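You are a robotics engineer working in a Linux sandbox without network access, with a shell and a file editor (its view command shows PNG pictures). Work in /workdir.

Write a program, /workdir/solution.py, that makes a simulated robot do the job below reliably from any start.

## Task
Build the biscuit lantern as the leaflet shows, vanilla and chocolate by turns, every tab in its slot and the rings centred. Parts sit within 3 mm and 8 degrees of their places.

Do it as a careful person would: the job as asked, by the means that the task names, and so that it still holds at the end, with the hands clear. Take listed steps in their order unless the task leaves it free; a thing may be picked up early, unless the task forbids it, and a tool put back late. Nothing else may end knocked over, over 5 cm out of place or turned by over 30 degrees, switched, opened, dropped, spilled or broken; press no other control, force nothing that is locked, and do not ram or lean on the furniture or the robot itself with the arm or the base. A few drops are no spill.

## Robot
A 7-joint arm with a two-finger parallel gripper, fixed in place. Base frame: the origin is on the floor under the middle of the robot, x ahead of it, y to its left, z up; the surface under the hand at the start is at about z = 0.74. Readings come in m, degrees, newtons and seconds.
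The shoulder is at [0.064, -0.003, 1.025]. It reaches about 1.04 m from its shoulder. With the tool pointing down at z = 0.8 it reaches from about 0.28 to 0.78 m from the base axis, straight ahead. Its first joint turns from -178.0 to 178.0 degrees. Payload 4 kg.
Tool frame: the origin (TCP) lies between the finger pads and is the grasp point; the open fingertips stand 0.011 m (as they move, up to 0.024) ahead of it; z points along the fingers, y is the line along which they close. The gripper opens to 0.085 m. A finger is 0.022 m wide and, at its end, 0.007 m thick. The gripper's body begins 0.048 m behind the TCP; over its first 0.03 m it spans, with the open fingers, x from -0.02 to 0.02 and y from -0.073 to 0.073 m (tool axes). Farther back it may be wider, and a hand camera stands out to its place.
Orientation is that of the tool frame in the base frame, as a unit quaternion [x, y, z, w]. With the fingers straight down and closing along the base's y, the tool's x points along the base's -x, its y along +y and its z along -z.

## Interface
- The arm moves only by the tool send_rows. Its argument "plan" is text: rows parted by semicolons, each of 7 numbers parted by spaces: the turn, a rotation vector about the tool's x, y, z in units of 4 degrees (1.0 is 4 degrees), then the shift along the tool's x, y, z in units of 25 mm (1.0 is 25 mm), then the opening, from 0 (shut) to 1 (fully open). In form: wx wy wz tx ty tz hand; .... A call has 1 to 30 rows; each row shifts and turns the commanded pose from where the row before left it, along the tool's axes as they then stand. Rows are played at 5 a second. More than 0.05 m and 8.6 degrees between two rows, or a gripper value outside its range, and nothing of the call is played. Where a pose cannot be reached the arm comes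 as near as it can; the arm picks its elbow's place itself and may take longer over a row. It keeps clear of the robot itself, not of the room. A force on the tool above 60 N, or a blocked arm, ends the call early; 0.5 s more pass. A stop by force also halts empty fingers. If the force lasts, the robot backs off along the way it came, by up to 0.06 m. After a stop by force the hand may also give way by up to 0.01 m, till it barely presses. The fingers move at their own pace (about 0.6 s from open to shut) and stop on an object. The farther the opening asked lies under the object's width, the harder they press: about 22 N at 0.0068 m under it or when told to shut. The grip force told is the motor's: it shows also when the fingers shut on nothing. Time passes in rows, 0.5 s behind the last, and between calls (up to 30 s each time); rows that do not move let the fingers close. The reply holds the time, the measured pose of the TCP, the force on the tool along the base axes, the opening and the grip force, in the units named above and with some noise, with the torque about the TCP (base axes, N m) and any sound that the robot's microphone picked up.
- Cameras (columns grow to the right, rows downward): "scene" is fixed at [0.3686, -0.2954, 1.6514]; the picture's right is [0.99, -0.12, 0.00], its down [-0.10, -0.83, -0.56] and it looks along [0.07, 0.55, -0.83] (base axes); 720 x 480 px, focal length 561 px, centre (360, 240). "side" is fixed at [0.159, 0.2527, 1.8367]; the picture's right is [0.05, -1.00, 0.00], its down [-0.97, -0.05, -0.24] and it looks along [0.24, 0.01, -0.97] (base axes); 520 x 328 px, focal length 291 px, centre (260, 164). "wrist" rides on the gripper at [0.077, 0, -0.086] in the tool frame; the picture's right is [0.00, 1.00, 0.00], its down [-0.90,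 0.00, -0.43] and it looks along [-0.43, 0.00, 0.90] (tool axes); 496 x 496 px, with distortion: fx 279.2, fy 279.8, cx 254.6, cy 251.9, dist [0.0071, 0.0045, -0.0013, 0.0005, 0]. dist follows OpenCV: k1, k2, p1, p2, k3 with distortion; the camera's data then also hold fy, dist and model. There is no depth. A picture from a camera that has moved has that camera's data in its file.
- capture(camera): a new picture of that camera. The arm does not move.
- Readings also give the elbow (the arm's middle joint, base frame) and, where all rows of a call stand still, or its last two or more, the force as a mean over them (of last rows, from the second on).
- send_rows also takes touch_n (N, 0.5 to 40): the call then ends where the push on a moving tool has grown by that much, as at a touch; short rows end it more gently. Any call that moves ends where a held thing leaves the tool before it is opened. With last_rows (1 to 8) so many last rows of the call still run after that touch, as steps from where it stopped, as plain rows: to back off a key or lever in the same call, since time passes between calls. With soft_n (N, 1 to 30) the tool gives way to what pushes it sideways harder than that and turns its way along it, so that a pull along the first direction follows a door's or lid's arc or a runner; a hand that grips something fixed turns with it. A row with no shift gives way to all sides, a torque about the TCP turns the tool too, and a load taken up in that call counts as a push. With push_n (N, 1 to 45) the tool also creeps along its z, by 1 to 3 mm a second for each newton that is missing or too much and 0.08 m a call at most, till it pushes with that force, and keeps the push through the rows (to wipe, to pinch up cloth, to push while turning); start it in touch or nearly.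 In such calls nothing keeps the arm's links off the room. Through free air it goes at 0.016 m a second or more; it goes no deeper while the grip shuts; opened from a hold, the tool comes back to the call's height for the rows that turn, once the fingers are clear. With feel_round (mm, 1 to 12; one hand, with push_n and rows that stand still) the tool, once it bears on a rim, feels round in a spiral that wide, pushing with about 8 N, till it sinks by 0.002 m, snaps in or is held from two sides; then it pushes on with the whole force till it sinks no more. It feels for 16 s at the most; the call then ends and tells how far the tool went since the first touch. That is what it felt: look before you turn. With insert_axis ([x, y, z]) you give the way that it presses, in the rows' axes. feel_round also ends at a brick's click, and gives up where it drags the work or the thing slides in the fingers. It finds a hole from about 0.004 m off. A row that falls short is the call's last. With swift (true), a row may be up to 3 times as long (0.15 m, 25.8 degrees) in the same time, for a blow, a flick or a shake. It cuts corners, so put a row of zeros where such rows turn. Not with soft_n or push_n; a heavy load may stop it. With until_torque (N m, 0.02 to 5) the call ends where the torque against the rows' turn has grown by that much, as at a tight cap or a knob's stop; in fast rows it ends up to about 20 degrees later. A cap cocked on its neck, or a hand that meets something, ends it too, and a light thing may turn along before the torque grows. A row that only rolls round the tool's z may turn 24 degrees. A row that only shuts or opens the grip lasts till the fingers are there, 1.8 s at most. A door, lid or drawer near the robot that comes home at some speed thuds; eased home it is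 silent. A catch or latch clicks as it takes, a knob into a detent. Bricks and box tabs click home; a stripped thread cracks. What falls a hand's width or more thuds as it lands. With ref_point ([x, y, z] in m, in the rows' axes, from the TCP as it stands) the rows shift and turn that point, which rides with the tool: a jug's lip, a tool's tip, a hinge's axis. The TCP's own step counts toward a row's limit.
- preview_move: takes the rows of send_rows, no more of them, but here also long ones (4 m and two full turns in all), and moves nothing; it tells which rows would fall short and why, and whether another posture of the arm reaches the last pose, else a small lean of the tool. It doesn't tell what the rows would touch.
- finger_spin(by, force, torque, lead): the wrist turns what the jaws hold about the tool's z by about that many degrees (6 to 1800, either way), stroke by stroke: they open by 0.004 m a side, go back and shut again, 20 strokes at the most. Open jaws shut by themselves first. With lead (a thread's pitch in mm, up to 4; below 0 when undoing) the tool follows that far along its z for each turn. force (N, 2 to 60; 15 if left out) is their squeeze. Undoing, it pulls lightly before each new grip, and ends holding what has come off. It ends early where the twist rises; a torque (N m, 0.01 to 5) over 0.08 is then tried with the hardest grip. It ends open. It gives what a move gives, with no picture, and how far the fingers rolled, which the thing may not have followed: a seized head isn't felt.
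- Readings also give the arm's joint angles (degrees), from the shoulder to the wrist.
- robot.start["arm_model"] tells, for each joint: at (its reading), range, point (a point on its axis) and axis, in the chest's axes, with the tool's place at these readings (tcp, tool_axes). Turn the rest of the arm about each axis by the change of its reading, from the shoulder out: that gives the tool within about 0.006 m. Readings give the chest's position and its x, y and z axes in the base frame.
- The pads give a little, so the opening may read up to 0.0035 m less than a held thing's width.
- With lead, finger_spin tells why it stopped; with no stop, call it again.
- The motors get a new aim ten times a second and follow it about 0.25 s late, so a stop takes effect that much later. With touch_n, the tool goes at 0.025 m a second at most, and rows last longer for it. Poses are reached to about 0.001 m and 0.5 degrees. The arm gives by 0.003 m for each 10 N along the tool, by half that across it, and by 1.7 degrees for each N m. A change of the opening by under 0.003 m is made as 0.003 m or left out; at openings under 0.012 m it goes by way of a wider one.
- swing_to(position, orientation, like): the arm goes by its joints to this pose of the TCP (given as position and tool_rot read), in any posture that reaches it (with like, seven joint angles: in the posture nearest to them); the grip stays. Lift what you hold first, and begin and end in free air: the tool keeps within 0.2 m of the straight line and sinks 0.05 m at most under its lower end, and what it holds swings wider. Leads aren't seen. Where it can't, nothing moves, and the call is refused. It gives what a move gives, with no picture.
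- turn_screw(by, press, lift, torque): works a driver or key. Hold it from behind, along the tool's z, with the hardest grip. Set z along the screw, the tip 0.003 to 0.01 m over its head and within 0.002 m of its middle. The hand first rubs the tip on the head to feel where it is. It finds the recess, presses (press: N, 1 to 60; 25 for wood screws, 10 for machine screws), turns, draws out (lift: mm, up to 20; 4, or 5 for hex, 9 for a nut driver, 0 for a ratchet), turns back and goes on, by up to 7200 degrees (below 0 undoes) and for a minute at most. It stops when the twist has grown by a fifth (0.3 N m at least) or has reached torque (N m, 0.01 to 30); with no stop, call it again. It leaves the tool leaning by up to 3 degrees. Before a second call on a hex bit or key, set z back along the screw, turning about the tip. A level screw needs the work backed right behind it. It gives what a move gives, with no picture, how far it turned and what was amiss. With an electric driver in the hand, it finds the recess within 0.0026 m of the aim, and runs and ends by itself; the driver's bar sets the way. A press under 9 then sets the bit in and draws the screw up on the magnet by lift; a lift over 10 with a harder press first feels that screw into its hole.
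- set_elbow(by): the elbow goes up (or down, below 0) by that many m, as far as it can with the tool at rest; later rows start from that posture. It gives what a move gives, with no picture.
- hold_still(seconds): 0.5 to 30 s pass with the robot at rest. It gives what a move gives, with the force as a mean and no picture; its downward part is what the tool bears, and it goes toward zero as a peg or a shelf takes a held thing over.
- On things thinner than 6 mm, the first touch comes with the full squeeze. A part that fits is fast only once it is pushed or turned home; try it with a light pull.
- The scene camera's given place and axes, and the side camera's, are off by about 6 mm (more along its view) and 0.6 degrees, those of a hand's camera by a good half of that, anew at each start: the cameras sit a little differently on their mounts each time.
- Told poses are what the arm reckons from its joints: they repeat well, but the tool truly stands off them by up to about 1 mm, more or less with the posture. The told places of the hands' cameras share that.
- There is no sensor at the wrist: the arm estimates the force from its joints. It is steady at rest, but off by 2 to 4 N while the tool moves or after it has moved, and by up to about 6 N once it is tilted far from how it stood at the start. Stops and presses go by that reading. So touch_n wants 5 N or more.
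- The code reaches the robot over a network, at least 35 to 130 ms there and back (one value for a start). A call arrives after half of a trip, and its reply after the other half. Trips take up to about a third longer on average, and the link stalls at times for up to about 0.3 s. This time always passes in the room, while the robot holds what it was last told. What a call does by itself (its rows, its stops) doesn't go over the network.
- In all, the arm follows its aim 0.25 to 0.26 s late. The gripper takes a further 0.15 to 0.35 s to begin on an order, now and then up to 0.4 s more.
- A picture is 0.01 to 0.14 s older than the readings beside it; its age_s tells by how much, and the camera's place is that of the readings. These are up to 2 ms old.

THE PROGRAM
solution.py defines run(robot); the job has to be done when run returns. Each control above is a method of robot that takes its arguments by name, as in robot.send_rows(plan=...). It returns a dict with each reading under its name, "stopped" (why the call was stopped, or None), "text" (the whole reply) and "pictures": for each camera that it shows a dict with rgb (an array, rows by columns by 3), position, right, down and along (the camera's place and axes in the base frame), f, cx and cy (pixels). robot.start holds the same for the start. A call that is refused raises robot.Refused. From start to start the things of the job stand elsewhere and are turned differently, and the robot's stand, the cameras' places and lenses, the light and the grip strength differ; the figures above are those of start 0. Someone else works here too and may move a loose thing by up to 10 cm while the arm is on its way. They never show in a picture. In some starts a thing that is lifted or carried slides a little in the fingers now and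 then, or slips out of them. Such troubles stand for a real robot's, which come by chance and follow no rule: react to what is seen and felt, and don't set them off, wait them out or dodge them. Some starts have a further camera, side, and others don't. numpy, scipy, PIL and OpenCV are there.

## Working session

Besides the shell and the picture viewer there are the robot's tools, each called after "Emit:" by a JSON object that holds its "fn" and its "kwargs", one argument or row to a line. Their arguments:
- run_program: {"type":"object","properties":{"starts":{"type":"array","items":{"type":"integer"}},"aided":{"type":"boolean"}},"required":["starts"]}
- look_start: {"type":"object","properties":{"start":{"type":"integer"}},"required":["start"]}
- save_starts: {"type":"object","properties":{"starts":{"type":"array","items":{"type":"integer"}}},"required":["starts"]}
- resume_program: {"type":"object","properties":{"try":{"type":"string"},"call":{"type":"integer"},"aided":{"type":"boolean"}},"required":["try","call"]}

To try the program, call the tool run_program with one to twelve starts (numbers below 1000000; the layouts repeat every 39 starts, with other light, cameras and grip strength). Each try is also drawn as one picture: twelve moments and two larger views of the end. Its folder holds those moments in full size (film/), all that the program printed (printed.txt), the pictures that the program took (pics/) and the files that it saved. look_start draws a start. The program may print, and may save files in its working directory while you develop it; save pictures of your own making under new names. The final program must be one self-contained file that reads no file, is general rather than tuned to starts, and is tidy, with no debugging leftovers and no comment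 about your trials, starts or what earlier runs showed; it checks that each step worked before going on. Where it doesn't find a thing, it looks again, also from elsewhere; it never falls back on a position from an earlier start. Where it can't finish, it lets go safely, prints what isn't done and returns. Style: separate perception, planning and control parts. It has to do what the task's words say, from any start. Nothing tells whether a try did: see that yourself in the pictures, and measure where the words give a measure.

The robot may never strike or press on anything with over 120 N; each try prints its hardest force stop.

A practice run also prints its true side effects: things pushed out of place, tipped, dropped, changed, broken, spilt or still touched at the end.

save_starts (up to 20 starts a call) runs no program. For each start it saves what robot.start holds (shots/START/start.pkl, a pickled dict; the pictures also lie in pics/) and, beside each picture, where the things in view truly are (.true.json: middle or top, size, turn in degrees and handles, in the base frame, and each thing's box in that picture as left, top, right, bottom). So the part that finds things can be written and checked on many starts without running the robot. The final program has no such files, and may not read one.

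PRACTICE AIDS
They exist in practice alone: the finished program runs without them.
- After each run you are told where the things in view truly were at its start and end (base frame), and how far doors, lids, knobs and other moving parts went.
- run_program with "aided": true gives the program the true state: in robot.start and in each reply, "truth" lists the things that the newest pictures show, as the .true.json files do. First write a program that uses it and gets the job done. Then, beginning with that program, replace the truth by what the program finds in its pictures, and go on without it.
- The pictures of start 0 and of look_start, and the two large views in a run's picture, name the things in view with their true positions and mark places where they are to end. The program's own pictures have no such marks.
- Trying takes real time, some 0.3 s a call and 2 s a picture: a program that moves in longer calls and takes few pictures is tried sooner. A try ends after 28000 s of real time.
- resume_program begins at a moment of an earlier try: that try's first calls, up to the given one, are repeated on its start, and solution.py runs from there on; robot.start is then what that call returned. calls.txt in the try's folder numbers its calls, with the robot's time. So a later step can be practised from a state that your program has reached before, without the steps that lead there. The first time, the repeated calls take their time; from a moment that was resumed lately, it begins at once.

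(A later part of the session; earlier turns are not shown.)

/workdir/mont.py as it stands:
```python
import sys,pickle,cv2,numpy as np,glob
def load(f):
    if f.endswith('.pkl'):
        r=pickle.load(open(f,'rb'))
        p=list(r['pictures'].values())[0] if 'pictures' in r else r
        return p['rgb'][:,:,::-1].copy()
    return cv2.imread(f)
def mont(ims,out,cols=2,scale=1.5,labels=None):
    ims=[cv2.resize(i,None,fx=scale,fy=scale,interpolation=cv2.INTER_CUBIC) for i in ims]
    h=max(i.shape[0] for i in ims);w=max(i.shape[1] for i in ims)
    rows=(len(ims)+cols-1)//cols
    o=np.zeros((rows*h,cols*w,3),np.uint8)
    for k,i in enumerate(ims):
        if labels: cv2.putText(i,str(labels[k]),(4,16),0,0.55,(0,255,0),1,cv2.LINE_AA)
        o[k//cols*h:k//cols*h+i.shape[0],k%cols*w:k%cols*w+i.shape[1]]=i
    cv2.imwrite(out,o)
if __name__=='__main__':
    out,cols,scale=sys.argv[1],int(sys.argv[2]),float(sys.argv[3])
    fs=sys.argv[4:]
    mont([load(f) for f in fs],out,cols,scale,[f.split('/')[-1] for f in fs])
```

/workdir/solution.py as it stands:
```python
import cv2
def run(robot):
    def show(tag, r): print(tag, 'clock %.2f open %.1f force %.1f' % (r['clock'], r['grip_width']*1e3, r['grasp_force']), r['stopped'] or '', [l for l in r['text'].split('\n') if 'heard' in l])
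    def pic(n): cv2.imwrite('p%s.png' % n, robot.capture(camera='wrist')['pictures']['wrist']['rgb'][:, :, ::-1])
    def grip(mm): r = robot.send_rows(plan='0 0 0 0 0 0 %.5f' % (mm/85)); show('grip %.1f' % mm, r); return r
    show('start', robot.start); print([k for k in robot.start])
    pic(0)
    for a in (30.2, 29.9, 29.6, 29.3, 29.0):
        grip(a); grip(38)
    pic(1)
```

```bash
cd /workdir && cat src/f*.py src/g*.py
```

```text
# ======================================================================================================================
# Planning
# ======================================================================================================================

NEVER = float("inf")
HOVER = 42 * MM


def backed(tool, length):
    return tool @ shift(z=-length)


def pointing_down(position, yaw, tilt=0.0):
    """The tool at this position with its fingers down and its camera looking towards `yaw`."""
    return frame(position) @ turn(z=yaw) @ turn(y=180 - tilt)


def cheapest(options, bound, rest):
    """The option with the least bound + rest, and that sum. The rest, which is never negative, is slow to reckon."""
    best, least = None, NEVER
    for cost, option in sorted(((bound(option), option) for option in options), key=lambda pair: pair[0]):
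        if cost >= least:
            break
        cost += rest(option)
        if cost < least:
            best, least = option, cost
    return best, least


class Kinematics:
    """The arm's postures. The elbow stands above the line from shoulder to wrist, unless it must shun the robot's mast."""

    EASY = np.array([[-150, 150], [-90, 90], [-15, 15], [36, 128], [-70, 70], [28, 100], [-125, 125]])
    LIMIT = np.array([[-172, 172], [-115, 115], [-65, 65], [14, 142], [-125, 125], [10, 113], [-163, 163]])
    MAST = np.array([-0.105, 0.175])

    def __init__(self, start):
        model = start["arm_model"]
        points = np.array(model["point"])
        shoulder = np.r_[points[0, :2], points[1, 2]]
        self.upper, self.fore, self.hand = np.linalg.norm(np.diff([shoulder, points[3], points[5], model["tcp"]], axis=0), axis=1)
        self.shoulder = shoulder + start["chest position"]

    def elbow(self, reach):
        """The pan and lift (radians) that put the elbow within the forearm's length of the wrist, clear of the mast."""
        along = (reach @ reach + self.upper ** 2 - self.fore ** 2) / (2 * self.upper)
        for pan in np.arctan2(reach[1], reach[0]) - np.radians(np.arange(0, 90, 2)):
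            ahead = reach[0] * np.cos(pan) + reach[1] * np.sin(pan)
            lift = np.arctan2(ahead, reach[2]) - np.arccos(min(along / np.hypot(ahead, reach[2]), 1))
            joint = self.upper * np.sin(lift) * np.array([np.cos(pan), np.sin(pan)])
            room = np.linalg.norm(np.linspace(joint, reach[:2], 7) - self.MAST, axis=1).min()
            if pan < np.radians(57) or (pan < np.radians(87) and room > 0.13):
                break
        return pan, lift

    def posture(self, tool):
        reach = tool[:3, 3] - self.hand * tool[:3, 2] - self.shoulder
        pan, lift = np.degrees(self.elbow(reach))
        upper = turn(z=pan) @ turn(y=lift)
        fore = unit(reach @ upper[:3, :3] - self.upper * UP)
        swivel, bend = -bearing(fore), angle_between(fore, UP)
        wrist = (upper @ turn(z=-swivel) @ turn(y=bend))[:3, :3].T @ tool[:3, :3]
        return np.array([pan, lift, swivel, bend, -bearing(wrist[:, 2]), angle_between(wrist[:, 2], UP), bearing(wrist[2])])

    def tool(self, angles):
        upper = frame(self.shoulder) @ turn(z=angles[0]) @ turn(y=angles[1]) @ shift(z=self.upper) @ turn(z=-angles[2])
        fore = upper @ turn(y=angles[3]) @ shift(z=self.fore) @ turn(z=-angles[4])
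        return fore @ turn(y=angles[5]) @ shift(z=self.hand) @ turn(z=180 - angles[6])

    def strain(self, *tools):
        """How near the worst of these poses takes the joints to their limits: 0 when all are at ease."""
        angles = np.array([self.posture(tool) for tool in tools])
        excess = ((angles[..., None] - self.EASY) / (self.LIMIT - self.EASY)).max(-1).clip(0).max(0)
        return NEVER if excess.max() > 1 else 3 * float(excess @ excess)

    def around(self, azimuth, radius, height):
        return np.r_[(self.shoulder + radius * heading(azimuth))[:2], height]

    def azimuth(self, point):
        return bearing(point - self.shoulder)


class Seat:
    """Where a part is to go: a pose on a host, and the things by which the camera finds that pose."""

    def __init__(self, kind, host, local, landmarks=(), seen=True):
        self.kind = kind
        self.host = host
        self.local = local
        self.landmarks = [host, *landmarks] if seen else []
        self.part = None

    @property
    def pose(self):
        return self.host.pose @ self.local


class Move:
    """A way to take a part to a seat: the grip, and which of the part's like turns it is taken and set down in."""

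    def __init__(self, part, seat, grip, taken, set_down, cost):
        self.part = part
        self.seat = seat
        self.grip = grip
        self.taken = taken
        self.set_down = set_down
        self.cost = cost

    @property
    def pick(self):
        return self.part.pose @ self.taken @ self.grip.tool

    @property
    def goal(self):
        return self.seat.pose @ self.set_down


class Planner:
    """Chooses grips, routes and viewpoints that the arm can reach and that keep the hand clear of the known things."""

    def __init__(self, scene, kinematics, eye):
        self.scene = scene
        self.kinematics = kinematics
        self.eye = eye

    def room(self, points, floor, *but):
        return min(self.scene.gaps(points, *but).min(), points[:, 2].min() - floor)

    def crowding(self, tool, opening, floor, part, least=0.8 * MM):
        """The cost of the hand's nearness to other things, at this pose and on the straight way there."""
        points = hand_points(opening)
        room = self.room(carry(tool, points), floor, part)
        if room > least:
            above = [self.room(carry(backed(tool, length), points[::3]), floor, part) for length in (HOVER / 2, HOVER)]
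            room = min(room, *above)
        return NEVER if room < least else 4 * max(0.0, 1 - room / (6 * MM)) ** 2 + max(0.0, 1 - room / (15 * MM))

    def hidden(self, tool, points, *but):
        """The share of the points that the known things hide from the hand's camera."""
        eye, hidden = carry(tool, self.eye), np.zeros(len(points), bool)
        for thing in self.scene.known(*but):
            if np.linalg.norm(thing.middle - points[0]) < thing.shape.radius + 0.1:
                back = inverse(thing.pose)
                hidden |= thing.shape.hides(carry(back, eye), carry(back, points))
        return hidden.mean()

    # Grips

    def take(self, part, grip, failed):
        """The best like turn in which to take the part with this grip, and its cost."""
        floor = np.clip(part.foot - 0.5 * MM, self.scene.table, self.scene.table + TRAY_HEIGHT)

        def tool(alike):
            return part.pose @ alike @ grip.tool

        def bound(alike):
            pose = tool(alike)
            lean = 180 - tilt_of(pose)
            again = sum(4 * abs(pose[:3, 1] @ other[:3, 1]) ** 8 * (pose[:3, 2] @ other[:3, 2]) ** 8 for other in failed)
            return NEVER if lean > 62 else lean / 50 + again + self.kinematics.strain(pose, backed(pose, HOVER), raised(pose, HOVER))

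        return cheapest(part.kind.alike, bound, lambda alike: self.crowding(tool(alike), grip.approach_opening, floor, part))

    def set_down(self, part, seat, held, opening, least=0.8 * MM):
        """The best like turn in which to seat the part, with the tool at `held` in the part's axes, and its cost."""
        rise = self.entry(part, seat.pose)

        def bound(alike):
            pose = seat.pose @ alike @ held
            lean = 180 - tilt_of(pose)
            return NEVER if lean > 65 else lean / 25 + self.kinematics.strain(pose, backed(pose, HOVER), raised(pose, rise))

        def rest(alike):
            pose = seat.pose @ alike @ held
            cost = self.crowding(pose, opening, self.scene.table, part, least)
            lift = part.kind.depth + 3 * MM
            points = carry(raised(seat.pose, lift), part.shape.corners)
            return cost if cost == NEVER else cost + 3 * self.hidden(raised(pose, lift), points, part)

        return cheapest(part.kind.alike, bound, rest)

    def move(self, part, seat, failed=()):
        """The best way to take the part straight to the seat, or None. `failed` lists tool poses that did not work."""
        def bound(grip):
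            return grip.cost + min(180 - tilt_of(seat.pose @ alike @ grip.tool) for alike in part.kind.alike) / 25

        best = None
        for grip in sorted(part.kind.grips, key=bound):
            limit = NEVER if best is None else best.cost
            if bound(grip) >= limit:
                break
            taken, cost = self.take(part, grip, failed)
            if grip.cost + cost < limit:
                set_down, more = self.set_down(part, seat, grip.tool, grip.release_opening)
                if grip.cost + cost + more < limit:
                    best = Move(part, seat, grip, taken, set_down, grip.cost + cost + more)
        return best

    def stands(self, part, seat):
        """Seats in which the part can wait while the hand changes its grip: where it is but turned, or a free socket."""
        scene, spot = self.scene, Thing(part.kind, shift(*part.middle))
        stands = [Seat(part.kind, spot, turn(z=yaw) @ inverse(spot.pose) @ part.pose, seen=False)
                  for yaw in (-45, 45, -90, 90, -135, 135, 180) if tilt_of(part.pose) > 60]
        sockets = [scene.holder] if part.kind is FINIAL else scene.sockets if part in scene.racked else []
        yaws = range(0, 180, 30) if part.kind is FINIAL else [0]
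        stands += [Seat(part.kind, seat.host, seat.local @ turn(z=yaw), seat.landmarks[1:]) for yaw in yaws[1:]]
        return stands + [Seat(part.kind, socket, turn(z=yaw)) for socket in sockets for yaw in yaws
                         if all(other.pose is None or distance(other.pose, socket.pose) > 20 * MM for other in scene.parts)]

    def detour(self, part, seat, failed):
        """The best move of the part to a stand from which another grip takes it to the seat, or None."""
        lying, moves = part.pose, []
        for stand in self.stands(part, seat):
            if first := self.move(part, stand, failed):
                part.pose = first.goal
                if second := self.move(part, seat):
                    first.cost += second.cost + 1
                    moves.append(first)
                part.pose = lying
        return min(moves, key=lambda move: move.cost, default=None)

    def entry(self, part, goal):
        """How far above its goal a part is clear of everything, so that it can come straight down from there."""
        points = carry(goal, part.shape.skin[::3])
        rises = np.arange(part.kind.depth + 25 * MM, 0.14, 5 * MM)
        return next((rise for rise in rises if self.scene.gaps(points + rise * UP, part).min() > 14 * MM), rises[-1])

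    # Routes

    def perch(self, tool, height):
        """A pose that far above the given one, drawn in and leaning where the arm would not reach otherwise."""
        outward = heading(self.kinematics.azimuth(tool[:3, 3]))
        poses = [nudged(tool, np.r_[height * UP - pull * outward, lean * np.cross(outward, UP)])
                 for pull, lean in ((0, 0), (0.01, 6), (0.02, 12), (0.04, 18), (0.08, 24))]
        return next((pose for pose in poses if self.kinematics.strain(pose) < 5), None)

    def free(self, start, end, points, but):
        """Whether a swing between two postures keeps the points (tool axes) clear, and high over what is not known."""
        ends = [self.kinematics.tool(angles) for angles in (start, end)]
        count = int(max(distance(*ends) / (12 * MM), np.abs(end - start).max() / 4)) + 2
        rooms = [self.scene.gaps(carry(tool, points), *but).min() for tool in ends]
        lows = [carry(tool, points)[:, 2].min() for tool in ends]
        for share in np.linspace(0, 1, count)[1:-1]:
            tool = self.kinematics.tool(start + share * (end - start))
            moved = carry(tool, points)
            gone = np.array([distance(tool, other) for other in ends])
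            if moved[:, 2].min() < min(self.scene.table + 0.09, *(lows + 0.3 * gone - 3 * MM)):
                return False
            if self.scene.gaps(moved, *but).min() < min(16 * MM, *(np.minimum(rooms, 0.7 * np.array(rooms)) + 0.08 * gone - MM)):
                return False
        return True

    def route(self, angles, goal, opening, load=None, in_hand=None):
        """The poses through which to swing to the goal, as low as is clear; None if there is no way."""
        points = hand_points(round(opening, 3))[::5]
        if load:
            points = np.vstack([points, carry(in_hand, load.shape.skin[::4])])
        heights = (0, 0.03, 0.06, 0.09, 0.13, 0.18, 0.24)
        ups = [(h, self.perch(self.kinematics.tool(angles), h)) for h in heights[1:]]
        downs = [(h, self.perch(goal, h)) for h in heights[1:]]
        ups = [(0, None, angles)] + [(h + 0.05, pose, self.kinematics.posture(pose)) for h, pose in ups if pose is not None]
        end = self.kinematics.posture(goal)
        downs = [(0, None, end)] + [(h + 0.05, pose, self.kinematics.posture(pose)) for h, pose in downs if pose is not None]
        free = functools.cache(lambda a, b: a == b or self.free(np.array(a), np.array(b), points, [load]))
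        for up, down in sorted(itertools.product(ups, downs), key=lambda pair: pair[0][0] + pair[1][0]):
            first, second, third, last = map(tuple, (angles, up[2], down[2], end))
            if free(first, second) and free(third, last) and free(second, third):
                return [pose for pose in (up[1], down[1], goal) if pose is not None]
        return None

    # Viewpoints

    def open_air(self, tool, opening):
        room = self.room(carry(tool, hand_points(round(opening, 3))[::4]), self.scene.table + 0.04)
        return NEVER if room < 15 * MM else 2 * max(0.0, 1 - room / (30 * MM))

    def fan(self, azimuth, spread_):
        """High poses from which the camera sees the table on both sides of this azimuth, going there and back."""
        azimuths = np.unique(np.clip(azimuth + np.arange(-spread_, spread_ + 1, 27), -120, 92))
        stops = [(a, a + 90) for a in azimuths - 4] + [(a, a - 90) for a in azimuths[::-1] + 4]
        return [pointing_down(self.kinematics.around(a, 0.52, self.scene.table + 0.32), yaw) for a, yaw in stops]

    def viewpoints(self, target, depth, tilts, angles, opening, *but):
        """One pose for each tilt from which the camera sees the target, each from another side."""
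        chosen = []
        for tilt in tilts:
            def bound(tool):
                sight = unit(carry(tool, self.eye) - target)
                alike = sum(5 * np.exp(-(angle_between(sight, carry(other, self.eye) - target) / 22) ** 2)
                            + 2 * np.exp(-(angle_between(tool[:3, 0], other[:3, 0]) / 60) ** 2) for other in chosen)
                return self.kinematics.strain(tool) + alike + np.abs(self.kinematics.posture(tool) - angles).max() / 150

            options = [pointing_down(target, yaw, tilt) @ shift(-30 * MM, 0, -depth - more)
                       for yaw in range(0, 360, 20) for more in (0, 0.05, 0.1)]
            tool, _ = cheapest(options, lambda tool: bound(tool) + 25 * np.linalg.norm(tool[:3, 3] - target),
                               lambda tool: self.open_air(tool, opening) + 4 * self.hidden(tool, target[None], *but))
            if tool is not None:
                chosen.append(tool)
                angles = self.kinematics.posture(tool)
        return chosen

    def lookout(self, pick, opening):
        """A pose behind and beside a grip from which to look at the part before coming near."""
        options = [(pick @ shift(ahead, aside, -back), 40 * abs(back - 0.09) + 20 * abs(abs(aside) - 0.045) + 20 * abs(ahead))
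                   for back in (0.06, 0.09, 0.12) for aside in (-0.045, 0.045, -0.02, 0.02, 0) for ahead in (0, 0.03, -0.03)]
        best, _ = cheapest(options, lambda option: option[1] + self.kinematics.strain(option[0]) / 2,
                           lambda option: self.open_air(option[0], opening))
        return backed(pick, HOVER) if best is None else best[0]


# ======================================================================================================================
# Control
# ======================================================================================================================

class Mishap(Exception):
    """A step did not work; another attempt may."""


class Arm:
    """The robot's controls in terms of poses. `aim` is the commanded pose, from which rows count."""

    ROW_SHIFT = 25 * MM
    ROW_TURN = 4.0
    TOUCH = 6.0
    LIGHT = (1.6, 7.0)

    def __init__(self, robot, kinematics):
        self.robot = robot
        self.kinematics = kinematics
        self.camera = Camera()
        self._read(robot.start)
        self.aim = self.pose
        self.asked = min(self.opening, FULL_OPENING)

    def _read(self, reply):
        self.pose = frame(reply["position"], Rotation.from_quat(reply["tool_rot"]).as_matrix())
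        self.angles = np.array(reply["joint angles"], float)
        self.opening = reply["grip_width"]
        self.squeeze = reply["grasp_force"]
        self.stopped = reply["stopped"]

    def _rows(self, goal, step, turn_step=5.0):
        change = difference(goal, self.aim)
        count = int(max(np.linalg.norm(change[:3]) / step, np.linalg.norm(change[3:]) / turn_step)) + 1
        rows = []
        for _ in range(count):
            back = self.aim[:3, :3].T / count
            rows.append(np.r_[back @ change[3:] / self.ROW_TURN, back @ change[:3] / self.ROW_SHIFT])
            self.aim = nudged(self.aim, change / count)
        return rows

    def _send(self, rows, **options):
        """Plays rows, and tells whether they ran to their end."""
        for first in range(0, len(rows), 30):
            plan = "; ".join(" ".join(f"{value:.5f}" for value in (*row, self.asked / FULL_OPENING))
                             for row in rows[first:first + 30])
            self._read(self.robot.send_rows(plan=plan, **options))
            if self.stopped:
                break
        self._check_aim()
        return not self.stopped

    def _check_aim(self):
        off = difference(self.pose, self.aim)
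        if self.stopped or np.linalg.norm(off[:3]) > 2.5 * MM or np.linalg.norm(off[3:]) > 1.5:
            self.aim = self.pose

    def swing(self, goal, halvings=3):
        """Goes to the goal by the joints, in shorter pieces where the robot refuses the whole. Tells whether it arrived."""
        posture = self.kinematics.posture(goal)
        try:
            self._read(self.robot.swing_to(position=goal[:3, 3].tolist(), like=posture.tolist(),
                                           orientation=Rotation.from_matrix(goal[:3, :3]).as_quat().tolist()))
        except self.robot.Refused:
            if not halvings:
                return self.line(goal) and distance(self.pose, goal) < 5 * MM
            halfway = self.kinematics.tool((self.angles + posture) / 2)
            return self.swing(halfway, halvings - 1) and self.swing(goal, halvings - 1)
        self.aim = goal
        self._check_aim()
        return not self.stopped

    def line(self, goal, step=15 * MM):
        """Goes straight to the goal. Tells whether it arrived."""
        return self._send(self._rows(goal, step) + [np.zeros(6)])

    def feel(self, goal, slow, touch=TOUCH):
        """Goes straight to the goal, slowly over the last stretch, and stops at a touch. Tells whether it arrived."""
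        way = difference(goal, self.aim)
        length = np.linalg.norm(way[:3])
        rows = self._rows(nudged(self.aim, way * (1 - slow / length)), 4.5 * MM) if length > slow + 2 * MM else []
        return self._send(rows + self._rows(goal, 1.6 * MM), touch_n=touch)

    def settle(self, goal, gauge, tolerance, aside):
        """Brings the tool to the goal so that the pose `gauge`, which it has there, is met within the tolerances.

        The motors ignore very small steps, so each correction is made on the way back from a short swerve `aside`.
        """
        held = inverse(goal) @ gauge
        self.line(goal)
        for _ in range(6):
            error = gauge[:3, 3] - (self.pose @ held)[:3, 3]
            if self.stopped or np.linalg.norm(error @ gauge[:3, :2] / tolerance) < 1:
                break
            self.aim = frame(self.aim[:3, 3] + 0.4 * (self.pose[:3, 3] - self.aim[:3, 3]), self.aim[:3, :3])
            target = frame(self.pose[:3, 3] + error, self.aim[:3, :3])
            self._send(self._rows(shift(*aside) @ target, 0.02) + self._rows(target, 0.02) + [np.zeros(6)])
        return not self.stopped

    def grip(self, opening):
        self.asked = opening
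        self._send([np.zeros(6)])

    def pinch(self, width, wide):
        """Takes a brittle thing of about this width lightly, by closing a hair more each time until the pads press.

        The jaws make no small steps, so each try starts from the opening `wide`.
        """
        widest = 1.02 * width
        for opening in np.r_[widest + np.array([1.5, 0.9]) * MM, np.arange(widest + 0.4 * MM, 0.95 * width - 1.7 * MM, -0.2 * MM)]:
            if opening < wide - 2.5 * MM:
                self.grip(wide)
                self.grip(opening)
                if self.LIGHT[0] <= self.squeeze:
                    break
        while self.squeeze > self.LIGHT[1] and self.asked < wide - 3 * MM:
            opening = self.asked + 0.3 * MM
            self.grip(wide)
            self.grip(opening)

    def look(self):
        return View(self.robot.capture(camera="wrist")["pictures"]["wrist"], self.camera, self.pose, self.opening)

    def overviews(self):
        """New pictures from the fixed cameras."""
        names = [name for name in self.robot.start["pictures"] if name != "wrist"]
        return [View(self.robot.capture(camera=name)["pictures"][name]) for name in names]
```

```bash
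cd /workdir && cat src/h*.py; cat hook.py mk.sh
```

```text
# ======================================================================================================================
# The job
# ======================================================================================================================

ATTEMPTS = 9
DEAR = 8.0
PECKS = [(0, 0), (1.2, 0), (-1.2, 0), (0, 0), (0, 1), (0, -1), (2.4, 0), (-2.4, 0), (0, 0), (1, 1), (-1, -1), (1, -1), (-1, 1),
         (3.6, 0), (-3.6, 0)]


class Failure(Exception):
    """The job cannot be finished."""


def leaflet_steps(scene):
    """The seats of the lantern, in the leaflet's order. The base's x axis points to the front."""
    base, (roof,) = scene.base, scene.loose(ROOF)
    slots = [turn(z=60 * k) @ shift(SLOT_RADIUS * MM) @ turn(z=90) for k in range(6)]
    seats = [Seat(CANDLE, base, shift(z=-BASE_THICKNESS * MM))]
    seats += [Seat(WINDOWS[FLAVOURS[k % 2]], base, slots[k]) for k in (0, 2, 4, 1, 3, 5)]
    seats += [Seat(ROOF, base, shift(z=(WINDOW_HEIGHT + ROOF_THICKNESS) * MM))]
    seats += [Seat(kind, roof, shift(z=(k + 1) * RING_THICKNESS * MM)) for k, kind in enumerate(RINGS)]
    seats += [Seat(LEAVES[FLAVOURS[1 - k % 2]], roof, slots[k]) for k in range(6)]
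    return seats + [Seat(FINIAL, scene.loose(RINGS[-1])[0], turn(z=90), [roof])]


class Builder:
    """Does the job step by step, and checks each step by sight and touch."""

    def __init__(self, robot):
        self.kinematics = Kinematics(robot.start)
        self.arm = Arm(robot, self.kinematics)
        self.scene = Scene()
        eye = carry(inverse(self.arm.pose), robot.start["pictures"]["wrist"]["position"])
        self.planner = Planner(self.scene, self.kinematics, eye)
        self.seats = []
        self.move = None
        self.in_hand = None
        self.gripped = None
        self.origin = None

    # Getting about

    def travel(self, goal):
        stops = self.planner.route(self.arm.angles, goal, self.arm.opening, self.move and self.move.part, self.in_hand)
        if stops is None:
            raise Mishap("there is no clear way for the hand")
        for stop in stops:
            arrived = self.arm.swing(stop)
            self.check_load()
            if not arrived:
                raise Mishap("the arm was stopped on its way")

    def look_from(self, poses):
        views = []
        for pose in poses:
            self.travel(pose)
            views.append(self.arm.look())
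        return views

    def look_at(self, target, depth, tilts, *but):
        return self.look_from(self.planner.viewpoints(target, depth, tilts, self.arm.angles, self.arm.opening, *but))

    # Finding things

    def sweep(self, azimuth, spread_):
        fan = self.planner.fan(azimuth, spread_)
        self.travel(fan[0])
        return [self.arm.look() for pose in fan if self.arm.swing(pose)]

    def survey(self):
        """Finds the base, the rack, the leaflet and the loose parts, and calibrates the hand's camera on the base."""
        scene, arm, centre = self.scene, self.arm, self.kinematics.shoulder
        rough = Scene()
        seen = any(rough.find_base([view], centre, 0.8) for view in arm.overviews())
        azimuth = self.kinematics.azimuth((rough.base.pose if seen else arm.pose)[:3, 3])
        arm.swing(raised(arm.aim, max(0.0, scene.table + 0.35 - arm.aim[2, 3])))
        arm.grip(FULL_OPENING)
        for width in (54, 108) if seen else (108,):
            views = self.sweep(azimuth, width)
            if scene.find_base(views, centre, 0.8) and scene.calibrate(arm.camera, views, False) and scene.find_rack(views):
                break
        else:
            raise Failure("the base and the rack were not found")
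        scene.find_leaflet(views)
        close = self.look_at(scene.base.pose[:3, 3], 0.11, (25, -25, 25, -25, 0), *scene.lantern)
        if not scene.calibrate(arm.camera, views + close, True):
            scene.find_base(close, scene.base.middle, 0.15)
            if not scene.calibrate(arm.camera, close, True):
                raise Failure("the base could not be measured")
        scene.find_rack(views)
        scene.base.pose = scene.plate.pose = nearest_alike(BASE, scene.base.pose, scene.rack.pose @ turn(z=-90))
        for part in scene.loose():
            if part not in scene.racked:
                scene.find(part, views, scene.base.middle, 0.52)

    def hunt(self, part):
        """Looks for a lost part near its leads, then all over the table."""
        scene = self.scene
        self.arm.grip(FULL_OPENING)
        for spot in part.leads[:3]:
            views = self.look_at(np.r_[spot[:2], scene.table + 0.02], 0.17, (0, 0, 15))
            if views and scene.find(part, views, spot, 0.2, True, SURE):
                return
        part.leads = []
        views = self.sweep(self.kinematics.azimuth(scene.base.middle), 81)
        if not scene.find(part, views, scene.base.middle, 0.65, True):
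            raise Mishap(f"the {part.kind.name} was not found")

    def find_lantern(self):
        """Looks for the lantern when it is not where it was."""
        around = self.scene.base.pose[:3, 3]
        views = self.look_at(around, 0.24, (0, 15), *self.scene.lantern)
        if not self.scene.find_base(views, around, 0.2):
            raise Mishap("the base is out of sight")

    # Taking

    def choose(self, seat, failed):
        """The best move of any fitting part towards the seat: straight there, or to a socket to change the grip."""
        parts = self.scene.loose(seat.kind)
        for part in parts:
            if part.pose is None:
                self.hunt(part)
        moves = [move for part in parts if (move := self.planner.move(part, seat, failed))]
        if all(move.cost > DEAR for move in moves):
            moves += [move for part in parts if (move := self.planner.detour(part, seat, failed))]
        if not moves:
            for part in parts:
                part.lose(part.middle)
            raise Mishap(f"there is no way to take the {seat.kind.name}")
        return min(moves, key=lambda move: move.cost)

    def confirm(self, part, views):
        """Adds a picture to the views and measures the part in them; gives up this attempt if it is not where it was."""
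        before = part.pose
        views.append(self.arm.look())
        if not self.scene.track(part, views):
            part.lose(part.middle)
            raise Mishap(f"the {part.kind.name} was not where it was seen")
        change = difference(part.pose @ shift(*part.shape.middle), before @ shift(*part.shape.middle))
        if np.linalg.norm(change[:3]) > 6 * MM or np.linalg.norm(change[3:]) > 14:
            raise Mishap(f"the {part.kind.name} has moved")

    def take(self, move, failed):
        arm, part, views = self.arm, move.part, []
        arm.grip(move.grip.approach_opening)
        self.travel(self.planner.lookout(move.pick, arm.opening))
        self.confirm(part, views)
        self.travel(backed(move.pick, HOVER))
        self.confirm(part, views)
        hover = backed(move.pick, HOVER)
        arm.settle(hover, hover, (1.5 * MM, 0.6 * MM), 4 * MM * hover[:3, 1])
        arm.feel(move.pick, 6 * MM)
        short = (move.pick[:3, 3] - arm.pose[:3, 3]) @ move.pick[:3, 2]
        if short < 3 * MM:
            if arm.stopped:
                arm.line(backed(arm.aim, 1.5 * MM))
            if part.kind.soft:
                arm.pinch(move.grip.width, move.grip.release_opening)
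            else:
                arm.grip(0.0)
        failed.append(move.pick)
        if short >= 3 * MM or not self.holds(move.grip):
            arm.grip(move.grip.approach_opening)
            arm.line(hover)
            raise Mishap(f"the fingers did not get hold of the {part.kind.name}")
        self.move = move
        self.in_hand = self.gripped = inverse(move.grip.tool)
        self.origin = Seat(part.kind, Thing(part.kind, part.pose @ move.taken), np.eye(4))
        part.pose = None
        arm.line(raised(arm.aim, HOVER), 7 * MM)
        self.check_load()

    def holds(self, grip):
        return self.arm.squeeze > 0.5 and abs(self.arm.opening - grip.width) < 2.5 * MM + grip.width * 0.04

    def check_load(self):
        """Makes sure that a held part is still in the fingers, and looks for it if not."""
        if self.move is None:
            return
        if self.arm.stopped:
            self.arm.grip(self.arm.asked)
        if not self.holds(self.move.grip):
            part, last = self.move.part, carry(self.arm.pose @ self.in_hand, self.move.part.shape.middle)
            self.move = self.in_hand = None
            self.arm.line(raised(self.arm.aim, 30 * MM))
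            part.lose(last)
            raise Mishap(f"the {part.kind.name} slipped out of the fingers")

    # Setting down

    def tool_for(self, rise, offset=(0, 0)):
        return raised(self.move.goal @ shift(*offset), rise) @ inverse(self.in_hand)

    def height(self):
        """How far the held part is above its seat."""
        return (self.arm.pose @ self.in_hand)[2, 3] - self.move.goal[2, 3]

    def sight(self, with_seat):
        """Measures the held part, and its seat in the same picture so that the camera's errors cancel."""
        move, view = self.move, self.arm.look()
        in_hand, fit = self.scene.fit_held(move.part, self.gripped, move.grip.width, view)
        if fit.support > 0.4:
            self.in_hand = in_hand
            if distance(in_hand, self.gripped) > 2.5 * MM:
                self.gripped = in_hand
        held = [(move.part.shape, self.in_hand)]
        found = not with_seat or not move.seat.landmarks or self.scene.follow(move.seat, [view], held)
        if not found and move.seat.host in self.scene.lantern:
            self.find_lantern()
            return False
        return True

    def approach(self):
        """Carries the part to just above its seat. The roof would hide its seat from there, so it halts to one side."""
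        move = self.move
        aside = shift(-80 * MM if move.part.kind is ROOF else 0)
        for _ in range(3):
            rise = self.planner.entry(move.part, move.seat.pose)
            self.travel(self.tool_for(rise) @ aside)
            before = self.tool_for(0)
            seen = self.sight(True)
            change = difference(self.tool_for(0), before)
            if seen and np.linalg.norm(change[:3]) < 5 * MM and np.linalg.norm(change[3:]) < 5:
                self.arm.line(self.tool_for(rise))
                self.arm.feel(self.tool_for(move.part.kind.depth + 3 * MM), 0.0)
                self.check_load()
                return
            move.set_down, cost = self.planner.set_down(move.part, move.seat, inverse(self.in_hand), move.grip.release_opening, -MM)
            if cost == NEVER:
                break
        raise Mishap(f"the {move.part.kind.name} cannot be seated as it is held")

    def insert(self):
        """Lowers the part gently into its seat; where it lands on a rim, lifts it and tries a little to one side.

        A lightly held part slides in the fingers before the arm feels it, so the camera tells how low it got.
        """
        arm, kind, goal = self.arm, self.move.part.kind, self.move.goal
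        outward = goal[:3, 1] * np.sign(goal[:3, 1] @ (goal[:3, 3] - self.scene.base.middle) + MM)
        aside = 4 * MM * (outward if len(kind.alike) == 2 else np.array([1.0, 1.0, 0.0]))
        along = unit(carry(inverse(goal) @ arm.pose, self.planner.eye)[:2])
        for peck in PECKS:
            if peck == (0, 0) and not self.sight(kind is not ROOF):
                return False
            above = self.tool_for(kind.depth + 3 * MM, kind.play * (peck[0] * along + peck[1] * along[::-1] * (-1, 1)))
            arm.settle(above, above @ self.in_hand, kind.play * 0.4, aside)
            self.check_load()
            arm.feel(raised(arm.aim, -0.5 * MM - self.height()), 0.04)
            self.check_load()
            if kind.depth:
                self.sight(False)
            if self.height() < 3.5 * MM:
                return True
            arm.line(raised(arm.aim, max(kind.depth - self.height(), 0) + 3 * MM), 5 * MM)
            self.check_load()
        return False

    def let_go(self):
        move, arm = self.move, self.arm
        move.part.pose = arm.pose @ self.in_hand
        self.move = self.in_hand = None
        arm.grip(move.grip.release_opening)
        arm.line(backed(arm.aim, HOVER), 8 * MM)

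    def put_back(self):
        """Returns a held part to where it was taken from, or else sets it down as low as it goes."""
        move = self.move
        move.seat, move.set_down = self.origin, np.eye(4)
        try:
            self.travel(self.tool_for(HOVER))
        except Mishap:
            if self.move is None:
                return
        self.arm.feel(raised(self.arm.aim, self.origin.pose[2, 3] - MM - (self.arm.pose @ self.in_hand)[2, 3]), 20 * MM)
        self.let_go()

    def inspect(self, part, seat):
        """Whether the part sits in its seat, by a picture from where the hand is or else by two more."""
        views = [self.arm.look()]
        self.scene.follow(seat, views)
        if self.scene.seated(part, seat, views):
            return True
        part.pose = seat.pose if part.pose is None else part.pose
        self.arm.grip(FULL_OPENING)
        views = self.look_at(carry(seat.pose, part.shape.middle), 0.1, (0, 20), part)
        self.scene.follow(seat, views)
        return self.scene.seated(part, seat, views)

    # The steps

    def fill(self, seat):
        failed = []
        for _ in range(ATTEMPTS):
            try:
                move = self.choose(seat, failed)
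                self.take(move, failed)
                self.approach()
                if not self.insert():
                    raise Mishap(f"the {seat.kind.name} does not go into its seat")
                self.let_go()
                failed.clear()
                if move.seat is seat and self.inspect(move.part, seat):
                    seat.part = move.part
                    self.scene.lantern.append(move.part)
                    return
            except Mishap as mishap:
                print(f"Trying again: {mishap}.")
                if self.move:
                    self.put_back()
        raise Failure(f"the {seat.kind.name} could not be put in its place")

    def review(self, seats, depth):
        """Looks at filled seats from two sides, and frees those whose part is not in place."""
        self.arm.grip(FULL_OPENING)
        middle = np.mean([carry(seat.pose, seat.kind.shape.middle) for seat in seats], 0)
        views = self.look_at(middle, depth, (0, 0), *self.scene.lantern)
        if not self.scene.follow(seats[0], views):
            self.find_lantern()
        for seat in seats:
            if not self.scene.seated(seat.part, seat, views) and not self.inspect(seat.part, seat):
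                self.scene.lantern.remove(seat.part)
                seat.part = None
        return all(seat.part for seat in seats)

    def centre_roof(self, roof, windows):
        """Sets the roof's seat where its slots best meet the windows' upper tabs as they truly stand."""
        top, back = (0, 0, WINDOW_HEIGHT * MM), inverse(self.scene.base.pose)
        errors = [seat.local[:3, 1] * (seat.local[:3, 1] @ (carry(back @ seat.part.pose, top) - carry(seat.local, top)))
                  for seat in windows]
        roof.local = shift(*(2 * np.mean(errors, 0)[:2]), roof.local[2, 3])

    def complete(self, seats, depth):
        for _ in range(3):
            for seat in seats:
                if seat.part is None:
                    self.fill(seat)
            if self.review(seats, depth):
                return
        raise Failure("parts do not stay in their places")

    def build(self):
        self.survey()
        self.seats = leaflet_steps(self.scene)
        self.complete(self.seats[:7], 0.11)
        self.centre_roof(self.seats[7], self.seats[1:7])
        self.fill(self.seats[7])
        self.complete(self.seats[8:], 0.11)

    def withdraw(self):
        """Lets go of anything held and takes the hand clear of the work."""
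        if self.move:
            self.put_back()
        self.arm.line(raised(self.arm.aim, 20 * MM))


def run(robot):
    builder = Builder(robot)
    try:
        builder.build()
    except (Failure, Mishap, robot.Refused) as trouble:
        missing = [seat.kind.name for seat in builder.seats if seat.part is None]
        print(f"Not done: {trouble}. Not in place: {', '.join(missing) or 'all parts'}.")
    builder.withdraw()


# ---- development hooks (not part of the program)
import pickle as _pk, time as _tm, traceback as _tb, builtins as _bi, os as _os
np.set_printoptions(precision=2, suppress=True, linewidth=200)
_G = {'n': 0, 'clock': 0, 'log': None, 'cap': 0, 'B': None, 'rec': []}
def _log(*a):
    if _G['log'] is None: _G['log'] = open(_G.get('logname', 'log.txt'), 'w')
    _bi.print('%3d %4.0f' % (_G['n'], _G['clock']), *[str(x).replace('np.float64', '').replace('np.float32', '') for x in a], file=_G['log'], flush=True)
def print(*a):
    _log('>>', *a); _bi.print(_G['n'], *a)
def _sh(p): return None if p is None else '%s y%.1f t%.1f' % ((p[:3, 3]*1e3).round(1), bearing(p[:3, 0]), tilt_of(p))
def _d(a, b): return ' '.join('%.1f' % x for x in difference(a, b)*([1e3]*3+[1]*3)).join('[]')
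def _l(a, b): return _d(inverse(b)@a, np.eye(4))
def _tr(th, pose):
    T = _G.get('truth')
    if not T or pose is None: return ''
    T = T['things'] if isinstance(T, dict) else T
    key = th.kind.name.split()[-1].replace('finial', 'crescent|finial').replace('candle', 'candle|light'); m = carry(pose, th.shape.middle)
    import re
    c = [t for t in T if re.search(key, t['name']) and 'centre' in t]
    if not c: return 'T?'
    t = min(c, key=lambda t: np.linalg.norm(t['centre']-m)); e = (m-t['centre'])*1e3
    return 'T%s y%.0f t%s' % ((e@levelled(pose)[:3, :3] if tilt_of(pose) < 30 and len(th.kind.alike) == 2 else e).round(1), wrap(bearing(pose[:3, 0])-t.get('yaw', 0), 360/len(th.kind.alike)), t.get('tilt'))
def _f(f): return '%.2f/%.2f' % (f.support, f.key)
class _Rec:
    def __init__(s, r): s.r = r; s.start = r.start; s.Refused = r.Refused
    def __getattr__(s, name):
        def f(**kw):
            try: o = getattr(s.r, name)(**kw)
            except s.r.Refused as e:
                _log('REFUSED', name, e); raise
            _G['n'] += 1; _G['clock'] = o.get('clock', _G['clock'])
            if o.get('truth') and name == 'capture': _G['truth'] = o['truth']
            if o.get('stopped'): _log('   stop', name, o['stopped'][:75], o['contact_force'], o['grip_width'], o['grasp_force'])
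            if 'ound' in o.get('text', '').replace('round', '').replace('found', '') or 'hear' in o.get('text', ''): _log('   TEXT', [l for l in o['text'].split('\n') if 'ound' in l or 'hear' in l])
            hp = o.get('hardest press of base, trunk or arm so far')
            if hp != _G.get('hp'): _G['hp'] = hp; print('PRESS', hp, name)
            return o
        return f
def _wrap(cls, name, after):
    f = getattr(cls, name)
    def g(self, *a, **k):
        t = _tm.process_time(); pre = a[0].pose if a and isinstance(a[0], (Thing, Seat)) else None
        r = f(self, *a, **k); after(self, r, pre, _tm.process_time()-t, *a, **k); return r
    setattr(cls, name, g)
_look = Arm.look
def _look2(self):
    pic = self.robot.capture(camera='wrist')['pictures']['wrist']; B = _G['B']
    v = View(pic, self.camera, self.pose, self.opening); v.n = _G['n']
    _pk.dump(dict(pic={k: x for k, x in pic.items() if k != 'rgb'}, jpg=cv2.imencode('.png', pic['rgb'])[1] if _os.path.exists('/workdir/KEEP') else None, tool=self.pose, opening=self.opening, corr=self.camera.correction,
                  truth=_G.get('truth'), casts=self.camera.casts, things=[t.pose for t in B.scene.things], table=B.scene.table, in_hand=B.in_hand,
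                  lantern=[B.scene.things.index(t) for t in B.scene.lantern], load=B.move and B.scene.things.index(B.move.part)), open('v%04d.pkl' % v.n, 'wb'))
    return v
Arm.look = _look2
_fit = Scene.fit
def _fit2(self, *a, **k):
    r = _fit(self, *a, **k); _G.setdefault('fits', []).append(r[1]); _G['fits'] = _G['fits'][-4:]; return r
Scene.fit = _fit2
def _fs(n): return ' '.join(_f(f) for f in _G.pop('fits')[-n:])
_conf = Evidence.confidence
def _conf2(self, p, f):
    c = _conf(self, p, f); _G.setdefault('conf', []).append((round(c, 2), round(float(f.support), 2))); return c
Evidence.confidence = _conf2
def _pc():
    c = _G.pop('conf', []); return c[:1]+sorted(c[1:])[::-1][:2]
_fg = Scene.fit_group
def _fg2(self, *a, **k):
    r = _fg(self, *a, **k); _G['gfit'] = r[1]; return r
Scene.fit_group = _fg2
_wrap(Scene, 'track', lambda s, r, pre, t, th, v: _log(' track', r, _fs(4), _pc(), _l(th.pose, pre), _tr(th, th.pose)))
_wrap(Scene, 'find', lambda s, r, pre, t, th, *a: _log(' find', th.kind.name, _sh(th.pose), _pc(), '%.1fs' % t))
_wrap(Scene, 'find_base', lambda s, r, pre, t, *a: _log(' base', r, _sh(s.base.pose), _pc()))
_wrap(Scene, 'calibrate', lambda s, r, pre, t, c, *a: _log(' calib', r, _d(c.correction, np.eye(4)), _sh(s.base.pose)))
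_wrap(Scene, 'find_rack', lambda s, r, pre, t, *a: _log(' rack', r, _sh(s.rack.pose)))
_wrap(Scene, 'follow', lambda s, r, pre, t, seat, *a: _log(' follow', r, _f(_G['gfit']), _l(seat.pose, pre), _tr(seat.host, seat.host.pose)))
_wrap(Scene, 'seated', lambda s, r, pre, t, p, seat, v: _log(' seated', p.kind.name, r, _fs(2), p.pose is not None and _l(p.pose, seat.pose), _tr(p, p.pose)))
_wrap(Scene, 'fit_held', lambda s, r, pre, t, p, ih, w, v: _log(' held', _f(r[1]), _d(r[0], ih), 'dent %.1f' % ((r[1].values[6]+DENT)*1e3), '%.1fs' % t, _tr(p, v.tool@r[0])))
_wrap(Builder, 'choose', lambda s, r, pre, t, seat, f: _log('CHOOSE', seat.kind.name, _sh(r.part.pose), 'w%.0f' % (r.grip.width*1e3), 'cost %.1f' % r.cost, 'lean %.0f/%.0f' % (180-tilt_of(r.pick), 180-tilt_of(r.goal@r.grip.tool)),
      s.kinematics.posture(r.pick)[3:].astype(int), s.kinematics.posture(r.goal@r.grip.tool)[3:].astype(int), '' if r.seat is seat else 'DETOUR', '%.1fs' % t))
_wrap(Planner, 'route', lambda s, r, pre, t, *a: (r is None or len(r) > 1 or t > 1) and _log(' route', r and [round(p[2, 3], 3) for p in r], '%.1fs' % t))
_wrap(Arm, 'settle', lambda s, r, pre, t, goal, gauge, *a: _log(' settle', _l(s.pose@inverse(goal)@gauge, gauge)))
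_wrap(Arm, 'feel', lambda s, r, pre, t, goal, *a: _log(' feel', r, 'left %.1f' % (1e3*((s.pose@_G['B'].in_hand)[2, 3]-_G['B'].move.goal[2, 3])) if _G['B'].move else _d(s.pose, goal)))
_wrap(Arm, 'grip', lambda s, r, pre, t, o: _G.setdefault('g', []).append('%.1f>%.1f/%.1f' % (o*1e3, s.opening*1e3, s.squeeze)) or o == 0 and _log(' shut', _G.pop('g')[-1]))
_pinch = Arm.pinch
def _pinch2(self, *a):
    _G['g'] = []; r = _pinch(self, *a); _log(' pinch', len(_G['g'])//2, *[g for g in _G['g'][1::2] if float(g.split('/')[1]) > 0.25 or g == _G['g'][-1]]); return r
Arm.pinch = _pinch2
_cl = Builder.check_load
def _cl2(self):
    if self.move and abs(self.arm.squeeze-_G.get('sq', 0)) > 1.5: _G['sq'] = self.arm.squeeze; _log('   load %.1f/%.1f' % (self.arm.opening*1e3, self.arm.squeeze))
    _cl(self)
Builder.check_load = _cl2
_wrap(Arm, 'swing', lambda s, r, pre, t, goal, *a: (not r or np.abs(s.angles-s.kinematics.posture(goal)).max() > 4) and _log(' swing', r, s.angles, s.kinematics.posture(goal)))
_fill = Builder.fill
def _fill2(self, seat):
    S = self.scene
    _pk.dump(dict(things=[t.pose for t in S.things], table=S.table, lantern=[S.things.index(t) for t in S.lantern], corr=self.arm.camera.correction, casts=self.arm.camera.casts, n=_G['n'],
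                  seats=[(x.local, x.part and S.things.index(x.part)) for x in self.seats], angles=self.arm.angles), open('state%04d.pkl' % _G['n'], 'wb'))
    _log('==== STEP', self.seats.index(seat), seat.kind.name); _fill(self, seat)
Builder.fill = _fill2
_init = Builder.__init__
def _init2(self, robot):
    _init(self, robot); _G['B'] = self
Builder.__init__ = _init2
def _restore(B, f):
    st = _pk.load(open(f, 'rb')); S = B.scene; B.seats = leaflet_steps(S)
    for t, p in zip(S.things, st['things']): t.pose = p
    S.table = st['table']; S.lantern = [S.things[i] for i in st['lantern']]; B.arm.camera.correction = st['corr']; B.arm.camera.casts = st['casts']; _G['n'] = st['n']
    for x, (l, p) in zip(B.seats, st['seats']): x.local = l; x.part = p and S.things[p]
_run = run
def run(robot):
    t0 = _tm.time()
    if RESUME:
        n = int(RESUME.split('start')[1].split('/')[0]); st0 = _pk.load(open('/workdir/shots/%d/start.pkl' % (n % 39), 'rb'))
        class R2: pass
        r = _Rec(robot); r.start = dict(robot.start); r.start['arm_model'] = st0['arm_model']; r.start.setdefault('chest position', st0['chest position'])
        if 'position' not in r.start: r.start.update(robot.hold_still(seconds=0.5))
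        r.start['pictures'] = dict(st0['pictures'], wrist=robot.capture(camera='wrist')['pictures']['wrist'])
        global leaflet_steps
        _steps = leaflet_steps
        def sv(self):
            global leaflet_steps
            _restore(self, '/workdir/runs/'+RESUME); seats = self.seats; leaflet_steps = lambda s: seats
        Builder.survey = sv
        _f2 = Builder.fill
        Builder.fill = lambda self, seat: seat.part or _f2(self, seat)
    else: r = _Rec(robot)
    try: _run(r)
    except Exception: _log(_tb.format_exc()); raise
    import resource; _log('END real %.0f cpu %.0f rss %.0f' % (_tm.time()-t0, _tm.process_time(), resource.getrusage(0).ru_maxrss/1e3))
#!/bin/bash
# ./mk.sh            dev build;  ./mk.sh final;  ./mk.sh 012_start0/state0100.pkl
cd /workdir; cat src/*.py > solution.py
if [ "$1" != final ]; then echo "RESUME = '$1'" >> solution.py; cat hook.py >> solution.py; fi
python3 -m py_compile solution.py
```

```bash
cd /workdir && cat dev.py sv.py t_r.py | head -120; ls runs | tail -30; grep -h "slipped" runs/*/log.txt | head -20; ls shots | wc -l
```

```text
import glob,pickle,sys
for _f in sorted(glob.glob('/workdir/src/*.py')):
    exec(compile(open(_f).read(),_f,'exec'))
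from mont import mont,load
np.set_printoptions(precision=3,suppress=True,linewidth=170)
def capview(f,cam=None):
    r=pickle.load(open(f,'rb'));st=r['state'];n,p=list(r['pictures'].items())[0]
    if n!='wrist': return View(p)
    return View(p,cam,frame(st['position'],Rotation.from_quat(st['tool_rot']).as_matrix()),st['grip_width'])
def overlay(view,items,scale=3,crop=True,blockers=(),reach=2,pad=20,gamma=0.75):
    im=cv2.resize((255*(view.rgb[:,:,::-1]/255)**gamma).astype(np.uint8),None,fx=scale,fy=scale,interpolation=cv2.INTER_CUBIC)
    allp=[]
    for shape,pose in items:
        s=Sighting(view,shape,pose,list(blockers),reach)
        if not s.count: continue
        allp.append(s.expected)
        for p,o,w,rim in zip(s.expected,s.offset,s.weight,s.rim):
            q=((p+.5)*scale-.5)
            cv2.circle(im,(int(q[0]*16),int(q[1]*16)),14,(0,255,0) if abs(o)<1 and w>.15 else (255,0,255),-1,cv2.LINE_AA,4)
    if crop and allp:
        p=np.vstack(allp);a=np.maximum((p.min(0)-pad)*scale,0).astype(int);b=((p.max(0)+pad)*scale).astype(int)
        im=im[a[1]:b[1],a[0]:b[0]]
    return im.copy()
def rectify(view,pose,hx,hy,res=0.2,grid=5,gamma=0.8):
    """picture of the plane z=0 of pose, x right, y up; mm grid"""
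    gx=np.arange(-hx,hx,res)+res/2;gy=-(np.arange(-hy,hy,res)+res/2)
    X,Y=np.meshgrid(gx,gy);P=carry(pose,np.stack([X,Y,0*X],-1)*MM)
    im=np.ascontiguousarray((255*(sample(view.rgb,view.project(P))[:,:,::-1]/255)**gamma).astype(np.uint8))
    if grid:
        for x in np.arange(-(hx//grid)*grid,hx,grid):
            for y in np.arange(-(hy//grid)*grid,hy,grid):
                cv2.circle(im,(int(round((x+hx)/res-.5)),int(round((hy-y)/res-.5))),2 if x==0 or y==0 else 1,(0,255,0) if x%10==0 and y%10==0 else (255,255,0),-1)
    return im
def hexshape(a=62,r=48.25,L=27.2,W=8.3,hole=19.55,h=12,col='chocolate'):
    slots=[carry(turn(z=60*k),at_height(rectangle(r-W/2,r+W/2,-L/2,L/2),0))[:,:2] for k in range(6)]
    out=carry(turn(z=30),at_height(circle(a/np.cos(np.pi/6),6),0))[:,:2]
    return Shape([prism(out,-h,0,slots+[circle(hole)])],col)
def calib(run,ids,B0,h=12):
    cam=Camera();V=[capview('runs/%s/cap_%03d.pkl'%(run,i),cam) for i in ids];S=hexshape(h=h)
    def subj(x):
        cam.correction=nudged(np.eye(4),x[:6]);B=nudged(B0,x[6:12])
        return [(v,S,B,[]) for v in V]
    f=align(subj,[.005,.005,.015,.5,.5,.5,.01,.01,.005,.2,.2,5],[20,14,10,6,4,3,2,2])
    k=np.array([1e3]*3+[1]*3+[1e3]*3+[1]*3)
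    print(f.values*k,np.sqrt(np.diag(f.covariance))*k,round(f.support,3),f.count)
    subj(f.values);return cam,nudged(B0,f.values[6:12]),V

def falsecol(v):
    c=v.colours;o=np.zeros(v.rgb.shape,np.float32)+v.rgb.mean(2,keepdims=True)*0.25
    for k,col in (('white',(255,255,255)),('blue',(255,80,0)),('chocolate',(255,0,255)),('vanilla',(0,255,0)),('gold',(0,220,255)),('red',(0,0,255))):
        o=o*(1-c[k][...,None])+c[k][...,None]*np.array(col)
    return o.astype(np.uint8)
def _sh(p): return None if p is None else '%s y%.1f t%.1f' % ((p[:3, 3]*1e3).round(1), bearing(p[:3, 0]), tilt_of(p))
def dd(a, b): return (difference(a, b)*([1e3]*3+[1]*3)).round(1)
def ld(a, b): return dd(inverse(b)@a, np.eye(4))
def rdir(run): return glob.glob('/workdir/runs/%s*'%run)[0]
def recall(run,n,cam=None):
    """view and scene as they were at call n"""
    d=rdir(run);r=pickle.load(open('%s/v%04d.pkl'%(d,n),'rb'))
    k=sorted(glob.glob(d+'/v*.pkl')).index('%s/v%04d.pkl'%(d,n))
    fs=sorted(glob.glob(d+'/pics/*_wrist.png'),key=lambda f:int(f.split('/')[-1].split('_')[0]))
    fs=fs[len(fs)-len(glob.glob(d+'/v*.pkl')):] if r.get('jpg') is None else None
    pic=dict(r['pic'],rgb=(cv2.imread(fs[k]) if fs else cv2.imdecode(r['jpg'],1))[:,:,::-1])
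    if cam is None: cam=Camera();cam.correction=r['corr'];cam.casts=list(r['casts'])
    v=View(pic,cam,r['tool'],r['opening']);S=Scene();S.table=r['table']
    for t,p in zip(S.things,r['things']): t.pose=p
    S.lantern=[S.things[i] for i in r['lantern']];v.in_hand=r['in_hand'];v.load=r['load'] and S.things[r['load']]
    return v,S
def drawn(v,items,scale=1.4,blockers=None):
    im=cv2.resize((255*(v.rgb[:,:,::-1]/255)**.75).astype(np.uint8),None,fx=scale,fy=scale,interpolation=cv2.INTER_CUBIC)
    for i,(shape,pose) in enumerate(items):
        s=Sighting(v,shape,pose,v.hand()+[b for j,b in enumerate(items) if j!=i],2)
        if s.count:
            for p,o,w in zip(s.expected,s.offset,s.weight):
                q=((p+.5)*scale-.5);cv2.circle(im,(int(q[0]*16),int(q[1]*16)),9,(0,255,0) if abs(o)<1 and w>.15 else (255,0,255),-1,cv2.LINE_AA,4)
    return im
from dev import *
# python3 sv.py run scale cols [raw] [crop=x0,y0,x1,y1] n1 n2 ...
run,scale,cols=sys.argv[1],float(sys.argv[2]),int(sys.argv[3]);ims=[];lab=[];raw=False;c=(0,0,496,496)
for a in sys.argv[4:]:
    if a=='raw': raw=True;continue
    if a=='ov': raw=False;continue
    if a.startswith('crop'): c=list(map(int,a[5:].split(',')));continue
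    v,S=recall(run,int(a));items=[(t.shape,t.pose) for t in S.known() if t.shape.colour and t.kind is not LEAFLET]
    if v.load: items.append((v.load.shape,v.tool@v.in_hand))
    im=drawn(v,[] if raw else items,scale);ims.append(im[int(c[1]*scale):int(c[3]*scale),int(c[0]*scale):int(c[2]*scale)].copy());lab.append(a)
mont(ims,'v/a.png',cols,1,lab)
from t_s import *
for n in map(int,sys.argv[1:]):
    cam,V=survey(n);S=Scene();C=np.array([.06,0,0.]);t=time.time()
    st=truth.start(n);ok=[]
    for name,p in st['pictures'].items():
        S0=Scene();ok.append((name,S0.find_base([View(p)],C,.8) and S0.base.pose[:2,3]))
    print(n,ok,round(time.time()-t,1))
    print(S.find_base(V,C,.8),S.calibrate(cam,V,False),show(S.base.pose),S.find_rack(V),show(S.rack.pose),round(time.time()-t,1))
    S.find_leaflet(V);print('leaflet',show(inverse(S.rack.pose)@S.leaflet.pose),round(time.time()-t,1))
    for th in S.parts[12:]:
        r=S.search(th,V,S.base.middle,.55)
        if r: th.pose=r[0][1]
        print('  ',th.kind.name,show(th.pose) if r else None,[(round(s,2),*(p[:2,3]*1e3).astype(int).tolist()) for s,p in r][:3],round(time.time()-t,1))
    pickle.dump((cam.correction,[(t.kind.name,t.pose) for t in S.things]),open('sv%d.pkl'%n,'wb'))
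008_start0
009_start0
010_start11
010_start26
010_start28
010_start29
010_start34
010_start4
011_start0
012_start4
013_start1
013_start2
013_start4
014_start2
014_start4
015_start3
015_start4
015_start43
016_start3
016_start4
017_start12
017_start3
018_start0
018_start11
018_start12
018_start26
018_start29
018_start3
019_start12
020_start12
543  950 >> Trying again: the finial slipped out of the fingers.
710 1283 >> Trying again: the smallest ring slipped out of the fingers.
40
```

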